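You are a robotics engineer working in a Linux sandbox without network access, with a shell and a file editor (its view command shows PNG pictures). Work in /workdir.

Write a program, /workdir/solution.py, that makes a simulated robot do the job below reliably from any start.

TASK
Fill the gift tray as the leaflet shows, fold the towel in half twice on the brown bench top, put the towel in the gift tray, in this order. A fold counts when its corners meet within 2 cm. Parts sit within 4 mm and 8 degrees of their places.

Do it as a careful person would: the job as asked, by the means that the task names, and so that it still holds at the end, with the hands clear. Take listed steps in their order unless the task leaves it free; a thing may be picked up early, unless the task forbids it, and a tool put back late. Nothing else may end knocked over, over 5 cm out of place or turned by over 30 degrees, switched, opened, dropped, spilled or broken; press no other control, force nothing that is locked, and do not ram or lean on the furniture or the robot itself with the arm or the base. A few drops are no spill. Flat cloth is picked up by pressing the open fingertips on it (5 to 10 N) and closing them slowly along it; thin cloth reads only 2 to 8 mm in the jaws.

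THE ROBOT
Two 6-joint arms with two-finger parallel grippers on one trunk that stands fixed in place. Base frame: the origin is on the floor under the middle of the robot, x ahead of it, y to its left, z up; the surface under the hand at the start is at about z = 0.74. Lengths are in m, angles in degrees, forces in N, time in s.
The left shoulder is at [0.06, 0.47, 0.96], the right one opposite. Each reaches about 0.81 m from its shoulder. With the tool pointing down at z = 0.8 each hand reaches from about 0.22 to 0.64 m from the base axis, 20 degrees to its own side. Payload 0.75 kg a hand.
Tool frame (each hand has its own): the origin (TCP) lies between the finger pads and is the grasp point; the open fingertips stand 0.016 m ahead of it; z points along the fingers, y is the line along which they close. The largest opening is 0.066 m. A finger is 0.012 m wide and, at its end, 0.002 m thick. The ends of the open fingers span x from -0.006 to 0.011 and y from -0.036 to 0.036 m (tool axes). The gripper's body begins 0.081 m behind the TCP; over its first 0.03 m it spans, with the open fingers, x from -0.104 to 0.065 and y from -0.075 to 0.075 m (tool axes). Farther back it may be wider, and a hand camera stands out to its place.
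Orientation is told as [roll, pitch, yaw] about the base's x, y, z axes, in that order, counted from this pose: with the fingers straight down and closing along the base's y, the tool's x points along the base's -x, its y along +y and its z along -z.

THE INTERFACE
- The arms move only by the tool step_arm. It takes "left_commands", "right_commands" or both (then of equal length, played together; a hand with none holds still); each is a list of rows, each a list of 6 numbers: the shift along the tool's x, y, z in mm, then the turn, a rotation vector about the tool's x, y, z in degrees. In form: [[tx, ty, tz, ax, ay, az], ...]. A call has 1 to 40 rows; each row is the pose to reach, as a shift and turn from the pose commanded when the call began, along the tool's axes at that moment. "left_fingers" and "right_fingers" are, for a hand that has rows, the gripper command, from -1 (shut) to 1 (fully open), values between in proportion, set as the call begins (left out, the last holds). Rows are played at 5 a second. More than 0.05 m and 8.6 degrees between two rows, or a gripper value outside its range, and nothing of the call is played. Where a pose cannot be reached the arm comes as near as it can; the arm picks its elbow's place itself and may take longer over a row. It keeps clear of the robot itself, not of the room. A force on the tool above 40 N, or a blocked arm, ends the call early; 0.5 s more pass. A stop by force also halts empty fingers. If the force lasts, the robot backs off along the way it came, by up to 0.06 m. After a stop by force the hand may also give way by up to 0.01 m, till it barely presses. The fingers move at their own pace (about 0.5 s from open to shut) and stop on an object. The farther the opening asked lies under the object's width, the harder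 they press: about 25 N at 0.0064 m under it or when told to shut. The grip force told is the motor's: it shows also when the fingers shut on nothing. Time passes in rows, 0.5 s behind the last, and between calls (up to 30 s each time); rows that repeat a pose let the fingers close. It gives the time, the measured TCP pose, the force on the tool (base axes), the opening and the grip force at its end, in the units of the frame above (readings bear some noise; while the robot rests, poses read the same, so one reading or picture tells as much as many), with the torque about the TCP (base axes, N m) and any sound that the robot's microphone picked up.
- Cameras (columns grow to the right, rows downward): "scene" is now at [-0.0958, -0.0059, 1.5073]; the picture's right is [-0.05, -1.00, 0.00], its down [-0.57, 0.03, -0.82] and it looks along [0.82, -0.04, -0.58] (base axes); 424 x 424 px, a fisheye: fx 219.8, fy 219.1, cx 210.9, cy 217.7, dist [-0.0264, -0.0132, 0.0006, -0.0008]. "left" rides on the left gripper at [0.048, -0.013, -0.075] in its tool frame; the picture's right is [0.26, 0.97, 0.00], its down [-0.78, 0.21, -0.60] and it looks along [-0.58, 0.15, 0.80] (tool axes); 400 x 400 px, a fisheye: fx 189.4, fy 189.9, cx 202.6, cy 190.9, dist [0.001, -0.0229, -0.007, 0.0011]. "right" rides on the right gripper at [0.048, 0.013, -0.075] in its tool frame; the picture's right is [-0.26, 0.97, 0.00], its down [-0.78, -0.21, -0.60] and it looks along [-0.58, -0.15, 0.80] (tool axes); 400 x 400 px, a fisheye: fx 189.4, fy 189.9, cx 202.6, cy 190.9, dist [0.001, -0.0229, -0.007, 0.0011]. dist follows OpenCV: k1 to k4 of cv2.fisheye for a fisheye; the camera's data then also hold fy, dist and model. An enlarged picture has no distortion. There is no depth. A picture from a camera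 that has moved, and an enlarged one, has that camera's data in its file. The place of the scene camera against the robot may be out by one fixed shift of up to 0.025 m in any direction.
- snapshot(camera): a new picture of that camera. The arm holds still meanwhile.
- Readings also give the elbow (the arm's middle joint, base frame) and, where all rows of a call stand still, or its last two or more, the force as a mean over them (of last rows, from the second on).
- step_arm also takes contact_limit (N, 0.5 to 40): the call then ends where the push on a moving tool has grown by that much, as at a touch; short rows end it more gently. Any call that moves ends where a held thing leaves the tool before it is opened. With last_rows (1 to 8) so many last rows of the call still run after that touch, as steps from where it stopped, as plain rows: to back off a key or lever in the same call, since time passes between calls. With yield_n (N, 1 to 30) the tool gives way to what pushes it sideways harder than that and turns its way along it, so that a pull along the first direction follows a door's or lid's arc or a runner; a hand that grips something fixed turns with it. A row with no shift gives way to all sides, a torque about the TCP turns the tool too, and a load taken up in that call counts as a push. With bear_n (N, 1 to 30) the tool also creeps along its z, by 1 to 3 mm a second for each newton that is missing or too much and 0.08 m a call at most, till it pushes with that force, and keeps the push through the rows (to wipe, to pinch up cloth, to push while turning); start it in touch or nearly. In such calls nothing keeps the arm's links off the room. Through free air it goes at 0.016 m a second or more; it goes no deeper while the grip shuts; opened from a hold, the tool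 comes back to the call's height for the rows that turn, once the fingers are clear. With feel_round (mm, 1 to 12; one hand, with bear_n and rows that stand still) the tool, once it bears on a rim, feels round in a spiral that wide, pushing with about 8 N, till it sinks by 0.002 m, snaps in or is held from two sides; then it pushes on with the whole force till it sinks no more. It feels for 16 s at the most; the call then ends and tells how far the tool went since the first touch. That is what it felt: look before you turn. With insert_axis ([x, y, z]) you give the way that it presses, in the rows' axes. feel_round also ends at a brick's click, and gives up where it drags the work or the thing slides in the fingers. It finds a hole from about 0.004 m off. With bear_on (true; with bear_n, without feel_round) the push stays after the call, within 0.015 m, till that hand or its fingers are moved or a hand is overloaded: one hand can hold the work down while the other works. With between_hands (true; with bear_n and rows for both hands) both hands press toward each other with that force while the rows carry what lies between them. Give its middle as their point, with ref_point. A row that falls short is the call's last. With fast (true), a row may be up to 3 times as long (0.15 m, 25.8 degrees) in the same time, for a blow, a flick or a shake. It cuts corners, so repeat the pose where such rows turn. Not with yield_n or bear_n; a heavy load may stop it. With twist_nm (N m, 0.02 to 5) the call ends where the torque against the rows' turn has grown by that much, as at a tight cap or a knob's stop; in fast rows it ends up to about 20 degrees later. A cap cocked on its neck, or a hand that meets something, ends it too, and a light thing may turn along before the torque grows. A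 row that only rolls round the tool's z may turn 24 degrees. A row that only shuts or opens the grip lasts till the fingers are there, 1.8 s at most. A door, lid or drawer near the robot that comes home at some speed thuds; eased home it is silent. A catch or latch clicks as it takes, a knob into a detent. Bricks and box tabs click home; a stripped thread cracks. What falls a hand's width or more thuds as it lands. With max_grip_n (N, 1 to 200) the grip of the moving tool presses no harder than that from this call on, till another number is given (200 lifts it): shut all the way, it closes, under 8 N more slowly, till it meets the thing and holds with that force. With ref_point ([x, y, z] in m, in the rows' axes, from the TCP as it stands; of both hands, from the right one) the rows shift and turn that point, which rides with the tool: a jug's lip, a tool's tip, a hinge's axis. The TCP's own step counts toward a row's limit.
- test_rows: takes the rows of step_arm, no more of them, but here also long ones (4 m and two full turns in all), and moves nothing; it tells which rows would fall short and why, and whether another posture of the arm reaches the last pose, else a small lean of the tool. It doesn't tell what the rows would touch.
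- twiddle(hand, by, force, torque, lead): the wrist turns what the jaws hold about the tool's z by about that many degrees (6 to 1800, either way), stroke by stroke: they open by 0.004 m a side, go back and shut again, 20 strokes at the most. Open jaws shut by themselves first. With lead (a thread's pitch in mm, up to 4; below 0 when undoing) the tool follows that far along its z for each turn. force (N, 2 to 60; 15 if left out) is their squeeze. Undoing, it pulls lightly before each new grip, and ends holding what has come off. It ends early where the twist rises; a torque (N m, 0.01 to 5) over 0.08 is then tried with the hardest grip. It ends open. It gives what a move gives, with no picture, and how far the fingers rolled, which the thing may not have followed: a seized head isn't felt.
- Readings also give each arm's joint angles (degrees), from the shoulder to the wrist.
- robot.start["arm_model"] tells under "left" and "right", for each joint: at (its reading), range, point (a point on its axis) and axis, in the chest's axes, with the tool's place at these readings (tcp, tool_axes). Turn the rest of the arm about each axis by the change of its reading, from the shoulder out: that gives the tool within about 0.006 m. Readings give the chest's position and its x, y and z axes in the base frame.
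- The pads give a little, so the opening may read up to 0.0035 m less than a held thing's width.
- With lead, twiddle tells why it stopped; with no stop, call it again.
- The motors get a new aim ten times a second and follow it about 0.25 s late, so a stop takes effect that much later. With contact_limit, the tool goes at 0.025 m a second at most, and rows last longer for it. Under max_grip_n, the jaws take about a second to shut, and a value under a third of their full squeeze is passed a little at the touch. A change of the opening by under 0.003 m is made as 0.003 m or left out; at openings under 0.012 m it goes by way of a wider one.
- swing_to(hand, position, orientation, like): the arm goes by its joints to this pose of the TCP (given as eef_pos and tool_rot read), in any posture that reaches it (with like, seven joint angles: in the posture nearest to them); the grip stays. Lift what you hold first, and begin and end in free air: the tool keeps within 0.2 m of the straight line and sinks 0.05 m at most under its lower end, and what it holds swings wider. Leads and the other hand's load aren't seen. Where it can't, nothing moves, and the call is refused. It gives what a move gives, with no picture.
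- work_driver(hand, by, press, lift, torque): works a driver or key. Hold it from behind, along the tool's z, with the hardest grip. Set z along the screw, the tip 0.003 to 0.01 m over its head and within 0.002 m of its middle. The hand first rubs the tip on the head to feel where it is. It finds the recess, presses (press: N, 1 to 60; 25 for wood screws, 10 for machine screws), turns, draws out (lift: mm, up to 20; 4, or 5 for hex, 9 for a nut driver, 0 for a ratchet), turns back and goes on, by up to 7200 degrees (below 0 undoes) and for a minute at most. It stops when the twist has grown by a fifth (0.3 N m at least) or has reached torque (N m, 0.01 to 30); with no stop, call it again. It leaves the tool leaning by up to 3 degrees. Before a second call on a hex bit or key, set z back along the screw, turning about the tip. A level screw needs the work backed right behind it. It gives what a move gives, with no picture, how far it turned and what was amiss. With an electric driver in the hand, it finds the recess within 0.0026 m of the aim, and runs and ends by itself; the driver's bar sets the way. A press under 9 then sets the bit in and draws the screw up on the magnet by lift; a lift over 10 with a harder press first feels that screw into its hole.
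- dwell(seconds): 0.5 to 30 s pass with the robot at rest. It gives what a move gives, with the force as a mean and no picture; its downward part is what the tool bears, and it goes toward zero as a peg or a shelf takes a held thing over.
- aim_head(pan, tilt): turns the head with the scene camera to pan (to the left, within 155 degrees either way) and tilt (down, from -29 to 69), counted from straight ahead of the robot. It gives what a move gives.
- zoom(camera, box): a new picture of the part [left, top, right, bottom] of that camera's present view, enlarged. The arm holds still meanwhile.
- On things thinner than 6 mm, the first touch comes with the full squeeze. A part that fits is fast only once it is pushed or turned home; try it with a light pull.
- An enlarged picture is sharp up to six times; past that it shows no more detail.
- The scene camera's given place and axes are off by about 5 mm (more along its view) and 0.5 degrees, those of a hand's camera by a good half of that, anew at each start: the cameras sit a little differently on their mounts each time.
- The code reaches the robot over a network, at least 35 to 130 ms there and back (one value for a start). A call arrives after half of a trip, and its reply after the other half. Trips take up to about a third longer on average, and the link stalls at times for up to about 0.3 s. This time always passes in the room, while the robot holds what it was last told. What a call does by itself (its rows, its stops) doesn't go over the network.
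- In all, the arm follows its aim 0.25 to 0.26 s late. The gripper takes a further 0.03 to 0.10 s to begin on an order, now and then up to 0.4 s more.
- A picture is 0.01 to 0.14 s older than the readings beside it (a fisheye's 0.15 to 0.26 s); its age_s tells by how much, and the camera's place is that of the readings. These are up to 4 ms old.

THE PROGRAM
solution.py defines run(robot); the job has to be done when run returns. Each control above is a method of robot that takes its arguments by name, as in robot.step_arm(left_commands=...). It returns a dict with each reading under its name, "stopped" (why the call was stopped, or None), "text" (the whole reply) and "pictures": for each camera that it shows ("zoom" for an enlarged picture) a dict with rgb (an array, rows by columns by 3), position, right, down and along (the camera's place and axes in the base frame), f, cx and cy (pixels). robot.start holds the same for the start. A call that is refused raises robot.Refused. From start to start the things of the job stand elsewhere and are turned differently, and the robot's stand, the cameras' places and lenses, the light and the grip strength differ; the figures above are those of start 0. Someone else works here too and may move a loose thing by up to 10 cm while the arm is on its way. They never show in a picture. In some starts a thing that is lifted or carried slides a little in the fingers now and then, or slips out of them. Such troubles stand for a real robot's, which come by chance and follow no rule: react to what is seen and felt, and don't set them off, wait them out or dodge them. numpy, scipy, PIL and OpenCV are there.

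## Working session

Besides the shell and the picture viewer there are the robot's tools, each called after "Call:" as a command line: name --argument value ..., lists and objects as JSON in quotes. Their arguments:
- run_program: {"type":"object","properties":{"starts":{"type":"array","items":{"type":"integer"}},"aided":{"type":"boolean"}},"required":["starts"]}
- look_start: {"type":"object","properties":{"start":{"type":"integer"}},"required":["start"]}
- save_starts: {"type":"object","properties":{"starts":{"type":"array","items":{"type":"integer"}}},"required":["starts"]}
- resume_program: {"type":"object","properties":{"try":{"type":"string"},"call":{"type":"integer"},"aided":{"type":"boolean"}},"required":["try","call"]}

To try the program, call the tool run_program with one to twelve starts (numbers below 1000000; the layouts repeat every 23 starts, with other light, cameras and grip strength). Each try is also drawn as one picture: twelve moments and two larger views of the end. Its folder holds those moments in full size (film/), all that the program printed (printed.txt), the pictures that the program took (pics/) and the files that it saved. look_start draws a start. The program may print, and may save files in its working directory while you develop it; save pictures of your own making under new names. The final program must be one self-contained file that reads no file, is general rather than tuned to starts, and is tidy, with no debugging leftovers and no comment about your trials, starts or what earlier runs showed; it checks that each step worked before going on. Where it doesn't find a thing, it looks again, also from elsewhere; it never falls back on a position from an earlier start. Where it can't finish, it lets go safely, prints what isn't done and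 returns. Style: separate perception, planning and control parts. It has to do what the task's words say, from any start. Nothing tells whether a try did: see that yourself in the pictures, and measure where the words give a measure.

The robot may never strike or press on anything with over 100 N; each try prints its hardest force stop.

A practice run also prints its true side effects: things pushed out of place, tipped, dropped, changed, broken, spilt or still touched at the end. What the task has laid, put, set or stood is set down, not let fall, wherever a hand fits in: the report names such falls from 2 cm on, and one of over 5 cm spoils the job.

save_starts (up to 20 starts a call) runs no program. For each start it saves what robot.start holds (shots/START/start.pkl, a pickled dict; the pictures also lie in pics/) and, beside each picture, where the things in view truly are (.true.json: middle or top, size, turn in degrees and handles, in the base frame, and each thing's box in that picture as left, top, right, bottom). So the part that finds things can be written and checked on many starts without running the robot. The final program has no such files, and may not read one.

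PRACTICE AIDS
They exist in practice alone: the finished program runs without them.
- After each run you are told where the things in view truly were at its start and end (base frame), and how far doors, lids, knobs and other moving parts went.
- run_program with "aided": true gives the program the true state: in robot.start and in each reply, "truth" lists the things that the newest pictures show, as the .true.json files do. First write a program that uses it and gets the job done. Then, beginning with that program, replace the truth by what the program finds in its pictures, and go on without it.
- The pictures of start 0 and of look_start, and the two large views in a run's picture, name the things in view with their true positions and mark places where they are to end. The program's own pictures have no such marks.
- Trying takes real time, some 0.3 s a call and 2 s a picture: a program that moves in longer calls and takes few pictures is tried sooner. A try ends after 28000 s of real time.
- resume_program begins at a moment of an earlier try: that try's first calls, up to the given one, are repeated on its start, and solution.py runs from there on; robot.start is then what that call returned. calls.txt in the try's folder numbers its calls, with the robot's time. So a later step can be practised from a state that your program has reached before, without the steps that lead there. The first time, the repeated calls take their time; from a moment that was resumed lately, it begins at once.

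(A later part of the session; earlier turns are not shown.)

```bash
cd /workdir && wc -l src/*.py && cat src/37_cloth.py src/55_cloth_plans.py
```

```text
    14 src/00_head.py
   127 src/10_geometry.py
   391 src/20_models.py
   364 src/30_perception.py
    72 src/35_calibration.py
   205 src/37_cloth.py
   304 src/50_planning.py
   321 src/55_cloth_plans.py
   176 src/60_control.py
   111 src/62_cloth_hands.py
   177 src/65_looking.py
   269 src/70_filling.py
   189 src/75_folding.py
     8 src/90_run.py
     4 src/98_resume.py
   150 src/99_dev.py
  2882 total


# ======================================================================================
# Perception: the towel
# ======================================================================================

TOWEL_WIDTH = 0.252
SQUARE, PACKET = (0.246, 0.260), (0.252, 0.138)


@dataclass
class Line:
    """A straight stretch of an outline, with the cloth on its left."""
    point: np.ndarray
    way: np.ndarray

    @property
    def inward(self):
        return np.cross(UP, self.way)

    def crossing(self, other):
        return self.point + self.way * cross2(other.point - self.point, other.way) / cross2(self.way, other.way)


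def fit_line(points, way):
    """The line through most of the points that runs roughly along `way`."""
    weights = np.ones(len(points))
    for softness in (0.006, 0.003, 0.002, 0.002):
        line = Line(weights @ points / weights.sum(), way)
        along, across = (points - line.point) @ way, (points - line.point) @ line.inward
        slope = (weights * along) @ across / ((weights * along) @ along + 1e-9)
        way = unit(way + slope * line.inward)
        weights = 1.0 / (1.0 + ((across - slope * along) / softness) ** 2)
    return Line(line.point, way)


@dataclass
class Corner:
    """A corner of an outline, with the bearings along which the outline comes and goes."""
    point: np.ndarray
    coming: float
    going: float
    index: int

    @property
    def inward(self):
        return self.going + np.pi / 2 - wrap(self.going - self.coming) / 2

    @property
    def skew(self):
        return abs(wrap(self.going - self.coming - np.pi / 2))


@dataclass
class Hem:
    """A short edge of the towel from corner to corner, with the cloth on its left."""
    start: np.ndarray
    end: np.ndarray

    @property
    def middle(self):
        return (self.start + self.end) / 2

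    @property
    def length(self):
        return float(np.linalg.norm(self.end - self.start))

    @property
    def facing(self):
        """The bearing from the edge into the cloth."""
        return wrap(bearing(self.end - self.start) + np.pi / 2)

    @property
    def site(self):
        return frame(self.middle, about_z(self.facing))


@dataclass
class Sheet:
    """The folded towel's corners, counter-clockwise from the left one of its short edges."""
    corners: np.ndarray

    @property
    def yaw(self):
        return bearing(self.corners[2:].mean(0) - self.corners[:2].mean(0))

    @property
    def pose(self):
        return frame(self.corners.mean(0), about_z(self.yaw))

    @property
    def sides(self):
        return np.linalg.norm(self.corners - np.roll(self.corners, -1, axis=0), axis=1)

    def moved_to(self, pose):
        return Sheet(apply(pose @ inverse(self.pose), self.corners))

    def fits(self, size):
        """Whether it is a rectangle of about this length and width."""
        diagonals = np.linalg.norm(self.corners[:2] - self.corners[2:], axis=1)
        return np.abs(self.sides - np.tile(size[::-1], 2)).max() < 0.022 and np.ptp(diagonals) < 0.03


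class Outline:
    """The outline, counter-clockwise, of the towel's largest patch or of that `near` a point.

    It is taken to lie `height` over the bench, and is `sure` where nothing hides its outside.
    """

    CELL, STEP = 0.0015, 0.002
    LOW, HIGH = np.array([0.10, -0.55]), np.array([0.95, 0.85])

    def __init__(self, view, height=0.004, near=None):
        xs, ys = (np.arange(low, high, self.CELL) for low, high in zip(self.LOW, self.HIGH))
        grid = np.stack(np.broadcast_arrays(xs, ys[:, None], BENCH_Z + height), -1).astype(np.float32)
        at = view.project(grid)
        seen = np.uint8(sample(view.open, at) > 0.99)
        cloth = np.uint8(sample(view.colour("blue"), at) > 0.3) * seen
        cloth = cv2.morphologyEx(cv2.morphologyEx(cloth, cv2.MORPH_OPEN, disc(1)), cv2.MORPH_CLOSE, disc(2))
        contours = cv2.findContours(cloth, cv2.RETR_EXTERNAL, cv2.CHAIN_APPROX_NONE)[0]
        contour = max((each for each in contours if cv2.contourArea(each) * self.CELL ** 2 > 0.0006),
                      key=cv2.contourArea if near is None else lambda each: cv2.pointPolygonTest(
                          each, ((near[:2] - self.LOW) / self.CELL).tolist(), True),
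                      default=np.zeros((1, 1, 2), np.int32))
        self.area = cv2.contourArea(contour) * self.CELL ** 2
        shade = cv2.GaussianBlur(np.log(sample(view.rgb.sum(2), at) + 0.01), (0, 0), 2.0)
        self.relief = np.hypot(*np.gradient(shade)) / self.CELL
        cells = contour[::-1 if cv2.contourArea(contour, True) < 0 else 1, 0].astype(float)
        cells = gaussian_filter1d(cells, 1.5, axis=0, mode="wrap")
        marks = np.r_[0.0, np.cumsum(np.linalg.norm(np.roll(cells, -1, axis=0) - cells, axis=1))]
        steps = np.arange(0.0, marks[-1] + 1e-9, self.STEP / self.CELL)
        cells = np.array([np.interp(steps, marks, np.r_[column, column[0]]) for column in cells.T]).T
        self.points = np.c_[self.LOW + cells * self.CELL, np.full(len(cells), BENCH_Z)]
        self.sure = sample(cv2.erode(seen, disc(3)), cells[None])[0] > 0

    def side(self, start, end, reach=0.015):
        """The line of the outline that runs near the way between two points, or None."""
        guess = Line((start + end) / 2, unit((end - start) * [1.0, 1.0, 0.0]))
        ways = unit(np.roll(self.points, -3, axis=0) - np.roll(self.points, 3, axis=0))
        offsets = self.points - guess.point
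        near = (self.sure & (np.abs(offsets @ guess.way) < np.linalg.norm(end - start) / 2)
                & (np.abs(offsets @ guess.inward) < reach) & (ways @ guess.way > 0.85))
        return fit_line(self.points[near], guess.way) if near.sum() >= 6 else None

    def corners(self, leg=0.03):
        """The corners that are about square."""
        count, span = len(self.points), int(leg / self.STEP)
        coming = self.points - np.roll(self.points, span, axis=0)
        going = np.roll(coming, -span, axis=0)
        turns = np.arctan2(cross2(coming, going), np.sum(coming * going, axis=1))
        peaks = (turns > 0.8) & (turns == maximum_filter1d(turns, 2 * span + 1, mode="wrap"))
        corners = []
        for index in np.flatnonzero(peaks):
            legs = [(index + sign * np.arange(3, span + 4)) % count for sign in (-1, 1)]
            if all(self.sure[each[:span * 2 // 3]].all() for each in legs):
                first, second = (fit_line(self.points[each[self.sure[each]]], unit(way[index]))
                                 for each, way in zip(legs, (coming, going)))
                corners.append(Corner(first.crossing(second), bearing(first.way),
                                      bearing(second.way), index))
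        return [corner for corner in corners if corner.skew < 0.6
                and np.linalg.norm(corner.point - self.points[corner.index]) < 0.015]

    def stacked_corner(self, point, inward, doubt):
        """Where the sides of a square corner near a point meet, whatever steps its layers make; or None."""
        coming, going = heading(inward + np.pi / 4), heading(inward - np.pi / 4)
        sides = [self.side(point + 0.08 * coming, point, doubt), self.side(point, point + 0.08 * going, doubt)]
        if any(side is None for side in sides) or cross2(sides[0].way, sides[1].way) < 0.9:
            return None
        return sides[0].crossing(sides[1])

    def roughness(self, points):
        """How steeply the cloth's shading changes at these points, which tells of creases."""
        return float(sample(self.relief, ((points[:, :2] - self.LOW) / self.CELL)[None]).mean())

    def hems(self, whole=True):
        """The stretches that may be a short edge with flat cloth behind it, the likeliest first.

        Each begins at a corner. Unless it is to be `whole`, the corner at its end may be tucked in.
        """
        found, corners = [], self.corners()
        for first in corners:
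            ahead = np.roll(self.points, -first.index, axis=0)
            ends = [(each.point, (each.index - first.index) % len(ahead), 0.03 * each.skew) for each in corners]
            ends += [(point, 85, 0.04) for point in ahead[85:86] if not whole]
            for end, count, doubt in ends:
                hem = Hem(first.point, end)
                if (0.19 if whole else 0.16) < hem.length < 0.28:
                    bulge = np.abs((ahead[:count] - hem.start) @ heading(hem.facing)).max()
                    rough = self.roughness(apply(hem.site, list(itertools.product(
                        np.linspace(0.02, 0.05, 7), np.linspace(-0.4, 0.4, 40) * hem.length, [0.0]))))
                    if bulge < 0.024 and rough < 10:
                        found.append((0.3 * abs(hem.length - TOWEL_WIDTH) + bulge + 0.03 * first.skew
                                      + doubt + 0.01 * rough, hem))
        return [hem for _, hem in sorted(found, key=lambda each: each[0])]

    def sheet(self, yaw):
        """The quadrangle that the outline makes, taken as turned about by `yaw`; or None."""
        box = cv2.boxPoints(cv2.minAreaRect(np.float32(self.points[:, :2])))
        box = np.c_[box, np.full(4, BENCH_Z)]
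        box = np.roll(box, -np.argmin((box + np.roll(box, -1, axis=0)) @ heading(yaw)), axis=0)
        sides = [self.side(a + 0.1 * (b - a), b + 0.1 * (a - b), 0.03)
                 for a, b in zip(box, np.roll(box, -1, axis=0))]
        if any(side is None for side in sides):
            return None
        return Sheet(np.array([sides[index - 1].crossing(side) for index, side in enumerate(sides)]))


# ======================================================================================
# Planning: holding and carrying cloth
# ======================================================================================

FINGERTIPS = np.array([[0.010, 0.0, 0.016], [-0.004, 0.0, 0.018]])
HAND_BODY = np.vstack([scattered(piece, 0.022) for piece in BODY + finger_pieces(0.04)[1::2]])


@dataclass
class Hold:
    """Where the fingertips are, and the bearing of the ridge of cloth between them.

    The fingers `slant` toward the left of the ridge, which makes the left one the higher.
    To get within reach the tool may lean on top of that; if `strict`, only along the ridge.
    """
    point: np.ndarray
    ridge: float
    slant: float = 0.0
    strict: bool = False

    def moved(self, shift):
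        return dataclasses.replace(self, point=self.point + shift)

    def flipped(self, flip=True):
        """The same hold with the hand turned half round."""
        return dataclasses.replace(self, ridge=self.ridge + np.pi, slant=-self.slant) if flip else self


@dataclass
class Pinch:
    """A way to take a corner: one finger comes down `depth` inside it, the other outside.

    The inner finger stands higher by `rise`. Where there are `scooping` openings, it stays in
    place and pins a stack of the height `pinned` while the outer finger slides under it.
    """
    depth: float
    opening: float
    thickness: float
    rise: float
    scooping: tuple = ()
    pinned: float = 0.0

    def hold(self, corner, inward, flip=False):
        return Hold(corner + (self.depth - self.opening / 2) * heading(inward) + self.rise / 2 * UP,
                    inward - np.pi / 2, np.arcsin(self.rise / self.opening), True).flipped(flip)

    def cost(self, room, hand, corner, inward, flip):
        """The cost of the pinch's first and last hold."""
        last = dataclasses.replace(self, opening=self.scooping[-1], rise=self.pinned) if self.scooping else self
        return holds_cost(room, *({hand: pinch.hold(corner, inward, flip)} for pinch in (self, last))) / 2


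ONE_LAYER = Pinch(depth=0.034, opening=0.046, thickness=0.0, rise=0.0032)
CREASE = Pinch(depth=0.040, opening=0.054, thickness=0.006, rise=0.0038)
TWO_LAYERS = Pinch(depth=0.046, opening=0.062, thickness=0.006, rise=0.007,
                   scooping=(0.043, 0.028, 0.016), pinned=0.005)
FOUR_LAYERS = Pinch(depth=0.050, opening=0.066, thickness=0.008, rise=0.0135,
                    scooping=(0.05, 0.036, 0.022), pinned=0.0105)


def tips_of(tool):
    """The point under the middle of the fingertips, level with their lowest end."""
    tips = apply(tool, FINGERTIPS)
    return np.r_[tips[:, :2].mean(0), tips[:, 2].min()]


def on_tips(point, axes):
    return frame(point - tips_of(frame(axes=axes)), axes)


def body_gap(room, hand, joints):
    """The gap of an arm that holds cloth; the robot wants extra room over its own stand."""
    x, _, z = apply(room.calibration.tool(hand, joints), HAND_BODY).T
    return min(room.arm_gap(hand, joints, HAND_BODY), np.maximum(x - 0.185, z - 0.83).min())


def plan_hold(room, hand, hold):
    """The least strained tool pose for a hold, and its cost, which is inf if there is none."""
    radial = bearing(hold.point - CHAINS[hand].shoulder)
    height = hold.point[2] - BENCH_Z
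    slanting = rotation(hold.slant * heading(hold.ridge))
    best = None, np.inf
    for swerve in [hold.ridge - radial] if hold.strict else np.radians([0, 30, -30, 60, -60, 90]):
        extra = 0.0 if hold.strict else 0.05 * swerve ** 2
        if best[1] < extra + 0.25:
            break
        options = []
        for lean in np.radians(np.arange(-45, 47 + 35 * ramp(height, 0.04, 0.11), 3.0)):
            pose = on_tips(hold.point, slanting @ tool_axes(radial + swerve, lean,
                                                            hold.ridge - radial - swerve))
            joints = room.calibration.joints(hand, pose)
            reach = CHAINS[hand].margin(joints)
            if reach > 0.03:
                options.append((extra + 0.2 * lean ** 2 + 4 * max(0.0, 0.35 - reach) ** 2
                                + 30 * max(0.0, 0.1 - reach), pose, joints))
        for cost, pose, joints in sorted(options, key=lambda option: option[0]):
            if cost < best[1]:
                gap = body_gap(room, hand, joints)
                cost += 60 * max(0.0, 0.02 - gap) if gap > 0.005 else np.inf
                best = min(best, (pose, cost), key=lambda option: option[1])
    return best


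def holds_cost(room, *keys):
    """The summed cost of keys, each of which gives a hold for one hand or both."""
    cost = 0.0
    for hand, hold in itertools.chain(*(key.items() for key in keys)):
        cost += plan_hold(room, hand, hold)[1] if cost < np.inf else 0.0
    return cost


def plan_sweep(room, tools, keys, step):
    """For each hand, rows of joint angles from its tool pose through its holds, or None.

    The hands pass their holds at the same moments. Between two holds a tool goes straight,
    unless that is out of reach; then the arm goes by its joints.
    """
    ways = {hand: [tools[hand], *(plan_hold(room, hand, key[hand])[0] for key in keys)]
            for hand in keys[0]}
    if any(pose is None for way in ways.values() for pose in way):
        return None
    moves = np.array([[difference(b, a) for a, b in itertools.pairwise(way)] for way in ways.values()])
    marks = np.r_[0.0, np.cumsum((np.linalg.norm(moves[..., :3], axis=2) + 1e-6
                                  + 0.15 * np.linalg.norm(moves[..., 3:], axis=2)).max(0))]
    stations = np.interp(eased(int(marks[-1] / step) + 2) * marks[-1], marks, np.arange(len(marks)))
    paths = {hand: [] for hand in ways}
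    for (hand, way), index in itertools.product(ways.items(), range(len(keys))):
        shares = stations[(stations > index) & (stations <= index + 1)] - index
        change = difference(way[index + 1], way[index])
        start, end = (room.calibration.joints(hand, pose) for pose in way[index:index + 2])
        rows = [room.calibration.joints(hand, nudged(way[index], share * change)) for share in shares]
        if (min(map(CHAINS[hand].margin, [end, *rows])) < 0.02
                or np.abs(np.diff([start, *rows, end], axis=0)).max() > 0.5):
            rows = [start + share * (end - start) for share in shares]
        paths[hand] += rows
    return paths


# ======================================================================================
# Planning: the two folds and the way into the tray
# ======================================================================================

HEM_SPREAD = 0.110

# The first fold, as (ahead, height) of the hands from where the lower short edge is laid:
# the towel hangs, half of it is laid down, and the other half is brought back over it.
HANGING = (-0.03, 0.515)
LAYING = ((0.0, 0.49), (0.06, 0.455), (0.16, 0.345), (0.26, 0.229))
RETURNING = ((0.17, 0.195), (0.10, 0.12), (0.05, 0.06), (0.025, 0.02))

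# Each hand lands this far ahead and to the left of that. The second fold pushes the inner
# layer out, so the first lays that layer a little ahead and to the right.
LANDING = {"left": (0.011, -0.019), "right": (-0.003, 0.012)}

# The second fold, as (aside, height, turn, slant) from the square's right side.
RAISING = ((0.185, 0.05, -35, 0), (0.16, 0.08, -18, 10), (0.125, 0.095, 0, 25))
LOWERING = ((0.087, 0.082, 15, 35), (0.056, 0.055, 30, 35), (0.035, 0.026, 40, 30))
SIDE_INSET, SIDE_SPAN = 0.026, 0.2

# For each hand, the square's corners that it takes and lands on, and the bearings into them.
TAKEN = {"right": (0, -np.pi / 4), "left": (3, -3 * np.pi / 4)}
MET = {"right": (1, np.pi / 4), "left": (2, 3 * np.pi / 4)}
SIDE_PINCHES = {"right": TWO_LAYERS, "left": CREASE}

# The packet trails from a point near its loose corners, a little askew of its long sides.
# It is pulled in over the tray's end wall, as (short of the goal, height, slant).
GRIP_INSET, TRAILING = np.array([0.043, 0.044, 0.0]), np.radians(14.0)
CARRYING_HEIGHT = 0.39
ENTERING = ((0.30, CARRYING_HEIGHT, -20), (0.30, 0.26, -35), (0.29, 0.225, -35), (0.25, 0.21, -35),
            (0.19, 0.185, -30), (0.12, 0.135, -20), (0.06, 0.085, -10), (-0.005, 0.05, 0),
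            (0.0, 0.015, 5))


def hem_holds(site, ahead, height):
    """Both hands at the corners of a short edge, `ahead` of a site along its x."""
    return {hand: Hold(apply(site, [ahead, SIDE[hand] * HEM_SPREAD, height]),
                       yaw_of(site) - np.pi / 2 - SIDE[hand] * np.pi / 4) for hand in HANDS}


def landing_holds(hem, ahead, height):
    """Each hand `ahead` of its corner of a short edge that lies on the bench."""
    return {hand: dataclasses.replace(hold, point=corner + about_z(hem.facing) @ [
        ahead + LANDING[hand][0], LANDING[hand][1], height])
            for (hand, hold), corner in zip(hem_holds(hem.site, ahead, height).items(), (hem.start, hem.end))}


def side_holds(square, span, aside, height, turn, slant):
    """Both hands, `span` apart, on the square's left side, which is `aside` of its right side."""
    near, far = square.corners[1:3]
    side = frame(near, about_z(bearing(far - near)))
    yaw, turn = yaw_of(side), np.radians(turn)
    return {"right": Hold(apply(side, [SIDE_INSET, aside, height]), yaw - turn, np.radians(slant)),
            "left": Hold(apply(side, [SIDE_INSET + span, aside, height]), yaw + turn)}


def turning_holds(start, goal, share, height):
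    """Both hands on the square's diagonal, when it has gone a share of the way between two poses."""
    change = difference(goal, start)
    pose = nudged(start, share * change)
    reach = 0.075 + 0.002 * share
    return {hand: Hold(apply(pose, [SIDE[hand] * reach, SIDE[hand] * reach, height]),
                       bearing(start[:3, 3] - CHAINS[hand].shoulder) + (share - 0.5) * change[5])
            for hand in HANDS}


def trailing_hold(point, tail, flip, short, height, slant):
    """The hold on a packet that trails toward the bearing `tail`, `short` of a point."""
    return {"right": Hold(point + short * heading(tail) + height * UP, tail - np.pi / 2,
                          np.radians(slant)).flipped(flip)}


def scoop_line(corner):
    """Where and toward which bearing the fingers get under a packet's near right corner."""
    tail = yaw_of(corner) + TRAILING
    return apply(corner, GRIP_INSET) - FOUR_LAYERS.depth * heading(tail), tail


def square_at(pose):
    return Sheet(apply(pose, np.array([[-1, 1, 0], [-1, -1, 0], [1, -1, 0], [1, 1, 0]]) * [*SQUARE, 0] / 2))


def crowding(room, square):
    """The cost of a square's nearness to the things on the bench and to its edge."""
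    rim = np.vstack([between(a, b, 9) for a, b in zip(square.corners, np.roll(square.corners, 1, axis=0))])
    return 60 * (max(0.0, 0.03 - room.thing_gap(rim + 0.01 * UP))
                 + max(0.0, room.bench_edge + 0.022 - rim[:, 0].min()))


def site_cost(room, site):
    """The cost of finishing the first fold once the towel's lower edge lies at this site."""
    return (crowding(room, square_at(site @ frame([SQUARE[0] / 2, 0.0, 0.0])))
            + holds_cost(room, hem_holds(site, *RETURNING[0]), hem_holds(site, *RETURNING[-1])))


def plan_site(room):
    """Where the towel's lower edge is best laid, given that it may land a little off."""
    def cost(site):
        return (holds_cost(room, hem_holds(site, LAYING[-1][0] - 0.03, LAYING[-1][1]))
                + sum(site_cost(room, shifted(site, [error, error, 0.0])) for error in (0.01, -0.01)) / 2)

    near = max(0.30, room.bench_edge + 0.035)
    return min((frame([near + np.sin(turn) * TOWEL_WIDTH / 2, y, BENCH_Z], about_z(turn))
                for turn in np.radians([20, 12]) for y in (0.06, 0.04, 0.08)), key=cost)


def square_cost(room, square, limit=np.inf):
    """The cost of folding a square where it lies and of taking the packet up; inf from `limit` on."""
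    def parts():
        yield crowding(room, square)
        for hand, (index, inward) in TAKEN.items():
            yield 2 * SIDE_PINCHES[hand].cost(room, hand, square.corners[index], square.yaw + inward, True)
        yield holds_cost(room, side_holds(square, SIDE_SPAN, *LOWERING[-1]))
        line = scoop_line(frame(square.corners[1], about_z(square.yaw)))
        yield min(FOUR_LAYERS.cost(room, "right", *line, flip) for flip in (False, True))

    total = 0.0
    for part in parts():
        total += part
        if total >= limit:
            return np.inf
    return total


def plan_square(room):
    """The pose in which the square is best folded again, or None."""
    best, least = None, np.inf
    for yaw, y, x in itertools.product(np.radians([58, 50, 66, 42]), (0.04, 0.06, 0.02, 0.08, 0.1), (0.0, 0.02)):
        pose = (frame([x + max(0.275, room.bench_edge + 0.025), y, BENCH_Z], about_z(yaw))
                @ frame([SQUARE[0] / 2, -SQUARE[1] / 2, 0.0]))
        cost = square_cost(room, square_at(pose), least)
        if cost < least:
            best, least = pose, cost
    return best


def plan_drag(room, hem, anchor):
    """The hold to which the left hand drags a hem's start, so that the right reaches its end.

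    The flat end of the towel swings round so that its long edge points away from the `anchor`.
    """
    best, least = None, np.inf
    for x, y in itertools.product((0.235, 0.265, 0.295), np.arange(-0.08, 0.11, 0.03)):
        point = np.array([x, y, BENCH_Z])
        way = bearing(point - anchor) + np.pi / 2
        drag = Hold(point + 0.02 * UP, way - np.pi / 4)
        cost = plan_hold(room, "left", drag)[1] + 0.3 * np.linalg.norm(point - hem.start) + sum(
            plan_hold(room, "right", ONE_LAYER.hold(point + 0.235 * heading(way + error),
                                                    way + error + 0.7 * np.pi))[1]
            for error in (-0.1, 0.1))
        if cost < least:
            best, least = drag, cost
    return best


@dataclass
class Entry:
    """A way into the tray: the grip ends at `goal`, and the packet trails toward `tail`."""
    goal: np.ndarray
    tail: float
    flip: bool

    def key(self, short, height, slant):
        return trailing_hold(self.goal, self.tail, self.flip, short, height, slant)


def plan_entry(room, corner):
    """The best way to take the packet with this near right corner into the tray, or None."""
    best, least = None, np.inf
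    for flip, end in itertools.product((False, True), (-1, 1)):
        bay = levelled(room.poses[TRAY] @ frame(TRAY.BAY, about_z(end * np.pi / 2)))
        entry = Entry(apply(bay, GRIP_INSET - [0.128, 0.066, 0.0]), yaw_of(bay) + TRAILING, flip)
        hanging = entry.goal + ENTERING[0][0] * heading(entry.tail) + np.vstack(
            [0.05 * circle(8) + height * UP for height in (0.07, 0.15, 0.22)])
        cost = (100 * max(0.0, 0.02 - room.gap(hanging, [TRAY, *PARTS]))
                + FOUR_LAYERS.cost(room, "right", *scoop_line(corner), flip)
                + holds_cost(room, *(entry.key(*key) for key in ENTERING)))
        if cost < least:
            best, least = entry, cost
    return best
```

```bash
cd /workdir && cat src/62_cloth_hands.py src/75_folding.py src/90_run.py
```

```text
class ClothHands:
    """Pinches cloth up, carries it and lets it go."""

    def __init__(self, place):
        self.place, self.room, self.arms = place, place.room, place.arms

    def tips(self, hand):
        return tips_of(self.arms.tool(hand))

    def holds(self, hand):
        return 0.0012 < self.arms.opening(hand) < 0.03

    def pose(self, hand, hold):
        pose = plan_hold(self.room, hand, hold)[0]
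        if pose is None:
            raise Setback(f"the {hand} hand does not reach the towel")
        return pose

    def hover(self, hand, hold, opening, height):
        """Brings the open hand over a hold, leaning further if that is too high for it."""
        pose = shifted(self.pose(hand, hold), height * UP)
        if self.room.reach(hand, pose) < 0.05:
            pose = self.pose(hand, hold.moved(height * UP))
        self.place.travel(hand, pose, opening)

    def _pressing(self, hand):
        return {"bear_n": 6.5, "insert_axis": (self.arms.tool(hand)[:3, :3].T @ -UP).tolist()}

    def ease_off(self, hand, height):
        """Lifts a hand that has pressed. Pressing leaves its command in doubt, which a swing mends."""
        self.glide({hand: shifted(self.arms.tool(hand), height * UP)}, 0.008)
        self.arms.swing(hand, self.arms.tool(hand))

    def press(self, hand, hold, pinch):
        """Presses the open fingertips on the cloth and the bench."""
        pose = self.pose(hand, hold)
        across = heading(hold.ridge + np.pi / 2)
        aim = shifted(pose, 0.002 * unit((CHAINS[hand].shoulder - hold.point) * [1.0, 1.0, 0.0]))
        self.arms.sink(hand, aim, (0.04 + pinch.thickness,))
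        for attempt in range(3):
            self.arms.sink(hand, aim, (0.022 + pinch.thickness, 0.007 + pinch.thickness / 2))
            self.arms.grip({hand: pinch.opening}, 7, **self._pressing(hand))
            drift = (self.arms.tool(hand) - pose)[:3, 3] @ across
            note("  pressed", hand, 1000 * drift, 1000 * (self.tips(hand) - hold.point), "tilt", np.degrees(np.arccos(-pose[2, 2])), "reach", np.degrees(self.room.reach(hand, pose)))
            if abs(drift) < 0.006 or attempt == 2:
                break
            self.ease_off(hand, 0.03)
            aim = shifted(aim, -0.8 * drift * across)

    def scoop(self, hand, hold, pinch):
        """Slides the outer finger under a stack, which the inner one keeps pinned."""
        side, axes = np.sign(hold.slant), self.arms.tool(hand)[:3, :3]
        inward = side * heading(hold.ridge + np.pi / 2)
        pin = self.tips(hand) + pinch.opening / 2 * np.cos(hold.slant) * inward
        for opening in pinch.scooping:
            slant = side * np.arcsin(pinch.pinned / opening)
            point = pin - opening / 2 * np.cos(slant) * inward
            point[2] = self.tips(hand)[2]
            path = pose_line(self.arms.tool(hand), on_tips(
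                point, rotation((slant - hold.slant) * heading(hold.ridge)) @ axes), 0.01)
            with contextlib.suppress(Slip):
                self.arms.trace({hand: path + path[-1:] * 4}, {hand: opening}, True, **self._pressing(hand))

    def shut(self, hand):
        """Shuts the pressing fingers along the cloth, and lifts them a little."""
        self.arms.grip({hand: 0.0}, 7, max_grip_n=40, **self._pressing(hand))
        note("  pinched", hand, self.arms.opening(hand))
        self.ease_off(hand, 0.014)
        if not self.holds(hand):
            raise Setback(f"the {hand} hand did not get hold of the towel")

    def take(self, hand, hold, pinch):
        self.press(hand, hold, pinch)
        self.scoop(hand, hold, pinch)
        self.shut(hand)

    def sweep(self, keys, step=0.015):
        """Takes the hands through their holds."""
        paths = plan_sweep(self.room, {hand: self.arms.tool(hand) for hand in keys[0]}, keys, step)
        if paths is None:
            raise Setback("the hands cannot take the towel that way")
        self.arms.follow(paths)
        note("  at", [(round(np.degrees(min(map(CHAINS[h].margin, paths[h])))), self.arms.opening(h), (1000 * (self.tips(h) - [0, 0, BENCH_Z])).round().astype(int).tolist()) for h in paths])

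    def carry(self, keys, step=0.015):
        self.sweep(keys, step)
        if not all(map(self.holds, keys[0])):
            raise Setback("the towel slipped from the fingers")

    def glide(self, poses, step, openings=None):
        """Takes the hands straight to tool poses, or as near as they reach."""
        self.arms.follow({hand: [CHAINS[hand].limited(self.room.calibration.joints(hand, each))
                                 for each in pose_line(self.arms.tool(hand), pose, step)]
                          for hand, pose in poses.items()}, openings)

    def let_go(self, key, outward, openings):
        """Opens the hands by steps, their inner fingers staying put, so that the corners fall outward.

        `outward` gives for each hand the bearing from its inner finger to its outer one.
        """
        poses = {hand: self.pose(hand, hold) for hand, hold in key.items()}
        shut = {hand: self.arms.opening(hand) for hand in key}
        for opening in openings:
            shifts = {hand: (opening - shut[hand]) / 2 * heading(outward[hand]) for hand in key}
            self.glide({hand: shifted(poses[hand], shifts[hand]) for hand in key}, 0.004,
                       dict.fromkeys(key, opening))
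            note("  open", [(1000 * difference(self.arms.tool(h), shifted(poses[h], shifts[h])))[:3] for h in key])
        self.sweep([{hand: hold.moved(shifts[hand] + lift * UP) for hand, hold in key.items()}
                    for lift in (0.025, 0.09)], 0.012)


# ======================================================================================
# The job: folding the towel and laying it in the tray
# ======================================================================================

def found(corner):
    if corner is None:
        raise Setback("the towel's corner is not where it should be")
    return corner


class Folding:
    """Folds the towel in half twice and lays it in the tray."""

    def __init__(self, place):
        self.place, self.room, self.arms, self.eyes = place, place.room, place.arms, place.eyes
        self.hands = ClothHands(place)

    def outline(self, around=None, height=0.004):
        """The towel's outline in a close view of these points, or of wherever it is."""
        if around is None:
            around = Outline(self.eyes.glance("scene")).points
        bounds = box_corners(np.min(around, axis=0) - [0.05, 0.05, 0.0],
                             np.max(around, axis=0) + [0.05, 0.05, 0.02])
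        outline = Outline(self.eyes.close_up("scene", bounds), height)
        check_towel()
        return outline

    def hem_at(self, site):
        """The short edge that lies about at a site, or None."""
        around = apply(site, box_corners([-0.04, -0.17, 0.0], [0.15, 0.17, 0.0]))
        hems = [hem for hem in self.outline(around).hems()
                if np.linalg.norm(hem.middle - site[:3, 3]) < 0.12
                and abs(wrap(hem.facing - yaw_of(site))) < 0.6]
        note("hem", [(h.start[:2] * 1000, h.end[:2] * 1000, round(h.length, 3), round(np.degrees(h.facing))) for h in hems])
        return hems[0] if hems else None

    def outline_near(self, camera, point, height=0.004):
        view = (self.eyes.close_up(camera, point + 0.1 * circle(4)) if camera == "scene"
                else self.eyes.glance(camera))
        check_towel()
        return Outline(view, height, point)

    def corner_near(self, camera, point, inward, doubt):
        """The corner of one layer that a camera sees within `doubt` of a point, or None."""
        corners = self.outline_near(camera, point).corners()
        note("corner", camera, point[:2] * 1000, round(np.degrees(inward)), [(c.point[:2] * 1000, round(np.degrees(c.inward)), round(np.degrees(c.skew))) for c in corners])
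        return min((corner for corner in corners if np.linalg.norm(corner.point - point) < doubt
                    and abs(wrap(corner.inward - inward)) < 0.8),
                   key=lambda corner: np.linalg.norm(corner.point - point), default=None)

    def stack_near(self, camera, point, inward, height):
        """The place of a corner of several layers that a camera sees near a point, or None."""
        corner = self.outline_near(camera, point, height).stacked_corner(point, inward, 0.028)
        note("corner stack", camera, point[:2] * 1000, corner if corner is None else corner[:2] * 1000)
        return corner

    def approach(self, hand, point, inward, height=0.07, doubt=0.03):
        """Brings a hand over the corner of one layer that lies about at a point. Returns that corner."""
        self.hands.hover(hand, ONE_LAYER.hold(point, inward), ONE_LAYER.opening, height)
        return found(self.corner_near(hand, point, inward, doubt))

    def nip(self, hand, point, inward):
        """Takes the corner of one layer that lies about at a point."""
        self.hands.take(hand, ONE_LAYER.hold(self.approach(hand, point, inward).point, inward), ONE_LAYER)

    def nip_square(self, hand, point, inward, pinch):
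        """Takes the corner of the folded towel that lies about at a point."""
        self.hands.hover(hand, pinch.hold(point, inward, True), pinch.opening, 0.07)
        self.hands.take(hand, pinch.hold(found(self.stack_near(hand, point, inward, 0.008)), inward, True), pinch)

    def take_hem(self, outline):
        """Takes a short edge by both its corners."""
        hems = outline.hems()
        note("hems", [(h.start[:2] * 1000, h.end[:2] * 1000, round(h.length, 3), round(np.degrees(h.facing))) for h in hems])
        if not hems:
            raise Setback("no short edge of the towel lies open")
        hem = hems[0]
        drag = plan_drag(self.room, hem, hem.start + 0.25 * heading(hem.facing))
        self.nip("left", hem.start, hem.facing - np.pi / 4)
        self.hands.carry([{"left": drag}], 0.012)
        way = drag.ridge + np.pi / 4
        point, inward = drag.point - 0.02 * UP + 0.235 * heading(way), way + 0.7 * np.pi
        corner = self.approach("right", point, inward, 0.13, 0.1)
        self.nip("right", corner.point, corner.inward)

    def hang(self, site):
        """Lifts the towel by its short edge till it hangs free over the site."""
        start = levelled(Hem(*map(self.hands.tips, HANDS)).site)
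        change = difference(site, start)
        keys = [hem_holds(nudged(start, share * change + [0, aside, 0, 0, 0, 0]), 0.0, height)
                for share, aside, height in ((0.0, 0.03, 0.12), (0.25, 0.05, 0.25), (0.6, 0.04, 0.38))]
        self.hands.carry([*keys, hem_holds(site, *HANGING)], 0.018)

    def lay_half(self, site):
        """Lays the lower half of the towel on the bench. Returns its short edge."""
        aim = site @ frame([-0.03, -0.015, 0.0])
        self.hang(aim)
        for attempt in range(3):
            self.hands.carry([hem_holds(aim, *key) for key in LAYING])
            landed = self.hem_at(site)
            cost = np.inf if landed is None else square_cost(self.room, landed.site)
            note("site", site[:2, 3] * 1000, np.degrees(yaw_of(site)), "cost", cost, square_cost(self.room, site))
            if cost < square_cost(self.room, site) + 1.5 * 2 ** attempt:
                return landed
            before = aim
            if landed is not None:
                aim = nudged(aim, 0.8 * difference(site, landed.site))
            self.hands.carry([hem_holds(before, *LAYING[2]), hem_holds(before, *LAYING[1]),
                              hem_holds(aim, *HANGING)])
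        raise Setback("the towel's lower edge does not come to lie where it can be folded")

    def fold_once(self, outline):
        """Lays half of the towel down and brings the other short edge onto its short edge."""
        site = plan_site(self.room)
        self.take_hem(outline)
        self.bring_back(self.lay_half(site))

    def bring_back(self, hem):
        """Lays the short edge that the hands hold onto the one that lies on the bench."""
        self.hands.carry([landing_holds(hem, *key) for key in RETURNING[:2]])
        ends = {"left": hem.start, "right": hem.end}
        for hand, end in ends.items():
            corner = self.corner_near(hand, end, hem.facing - SIDE[hand] * np.pi / 4, 0.025)
            ends[hand] = end if corner is None else corner.point
        hem = Hem(*ends.values())
        self.hands.carry([landing_holds(hem, *key) for key in RETURNING[2:]], 0.012)
        stat(self, "land1", hem.facing)
        self.hands.let_go(landing_holds(hem, *RETURNING[-1]),
                          {hand: hem.facing + SIDE[hand] * 0.75 * np.pi for hand in HANDS}, (0.016, 0.032))

    def fold_again(self, square):
        """Brings the square's left side over to its right side."""
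        yaw = bearing(square[2:].mean(0) - square[:2].mean(0))
        stat(self, "square", yaw)
        self.nip_square("right", square[0], yaw + NEAR_NIP, TWO_LAYERS)
        self.nip_square("left", square[3], yaw + FAR_NIP, CREASE)
        stat(self, "nipped", yaw)
        corner = frame(square[1] + 0.012 * heading(yaw + 2.0), about_z(yaw))
        self.hands.carry([side_holds(corner, *key) for key in RAISING], 0.012)
        for camera in ("scene", "right"):
            seen = self.stack_near(camera, corner[:3, 3], yaw + np.pi / 4, 0.007)
            corner[:3, 3] = corner[:3, 3] if seen is None else seen
        self.hands.carry([side_holds(corner, *key) for key in LOWERING], 0.012)
        stat(self, "land2", yaw)
        self.hands.let_go(side_holds(corner, *LOWERING[-1]),
                          {"right": yaw - np.radians(130), "left": yaw - np.radians(50)}, (0.018, 0.032))

    def deliver(self, packet):
        """Takes the packet by its loose corners and pulls it into the tray over an end wall."""
        yaw = bearing(packet[2:].mean(0) - packet[:2].mean(0))
        corner = frame(packet[1], about_z(yaw))
        self.eyes.find_tray()
        entry = plan_entry(self.room, corner)
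        if entry is None:
            raise Setback("the right hand cannot take the towel into the tray")
        note("entry", entry.goal[:2] * 1000, np.degrees(entry.tail), entry.flip)
        stat(self, "packet", yaw)
        self.hands.hover("right", FOUR_LAYERS.hold(*scoop_line(corner), entry.flip), FULL_OPENING, 0.08)
        corner[:3, 3] = found(self.stack_near("right", packet[1], yaw + np.pi / 4, 0.009))
        start, tail = scoop_line(corner)
        self.hands.take("right", FOUR_LAYERS.hold(start, tail, entry.flip), FOUR_LAYERS)
        stat(self, "scooped", yaw)
        self.hands.carry([trailing_hold(start, tail, entry.flip, *key) for key in (
            (0.055, 0.05, 25), (0.08, 0.14, 25), (0.10, 0.28, 15), (0.08, CARRYING_HEIGHT, 0))])
        self.arms.follow({"right": joint_line("right", self.arms.joints("right"), self.room.calibration.joints(
            "right", self.hands.pose("right", entry.key(*ENTERING[0])["right"])), 0.015)})
        self.hands.carry([entry.key(*key) for key in ENTERING[1:2]])
        self.eyes.close_up("scene", self.eyes.around(TRAY, 0.05))
        self.hands.carry([entry.key(*key) for key in ENTERING[2:]], 0.014)
        stat(self, "land3", entry.tail - TRAILING)
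        self.hands.let_go(entry.key(*ENTERING[-1]), {"right": entry.tail + np.pi}, (0.022, 0.034))
        self.place.park("right")
        stat(self, "end", entry.tail - TRAILING)

    def shape(self, height):
        self.place.park(*HANDS)
        corners = self.outline(height=height).quadrangle()
        note("SHAPE", corners[:, :2].ravel() * 1000, np.linalg.norm(corners - np.roll(corners, -1, axis=0), axis=1) * 1000)
        check_folds()
        return corners

    def run(self):
        self.place.park(*HANDS)
        self.fold_once(self.outline())
        self.fold_again(self.shape(0.008))
        self.deliver(self.shape(0.012))
        self.shape(0.016)


def run(robot):
    place = Workplace(robot)
    place.survey()
    check_all(place)
    Filling(place).run()
    Folding(place).run()
```

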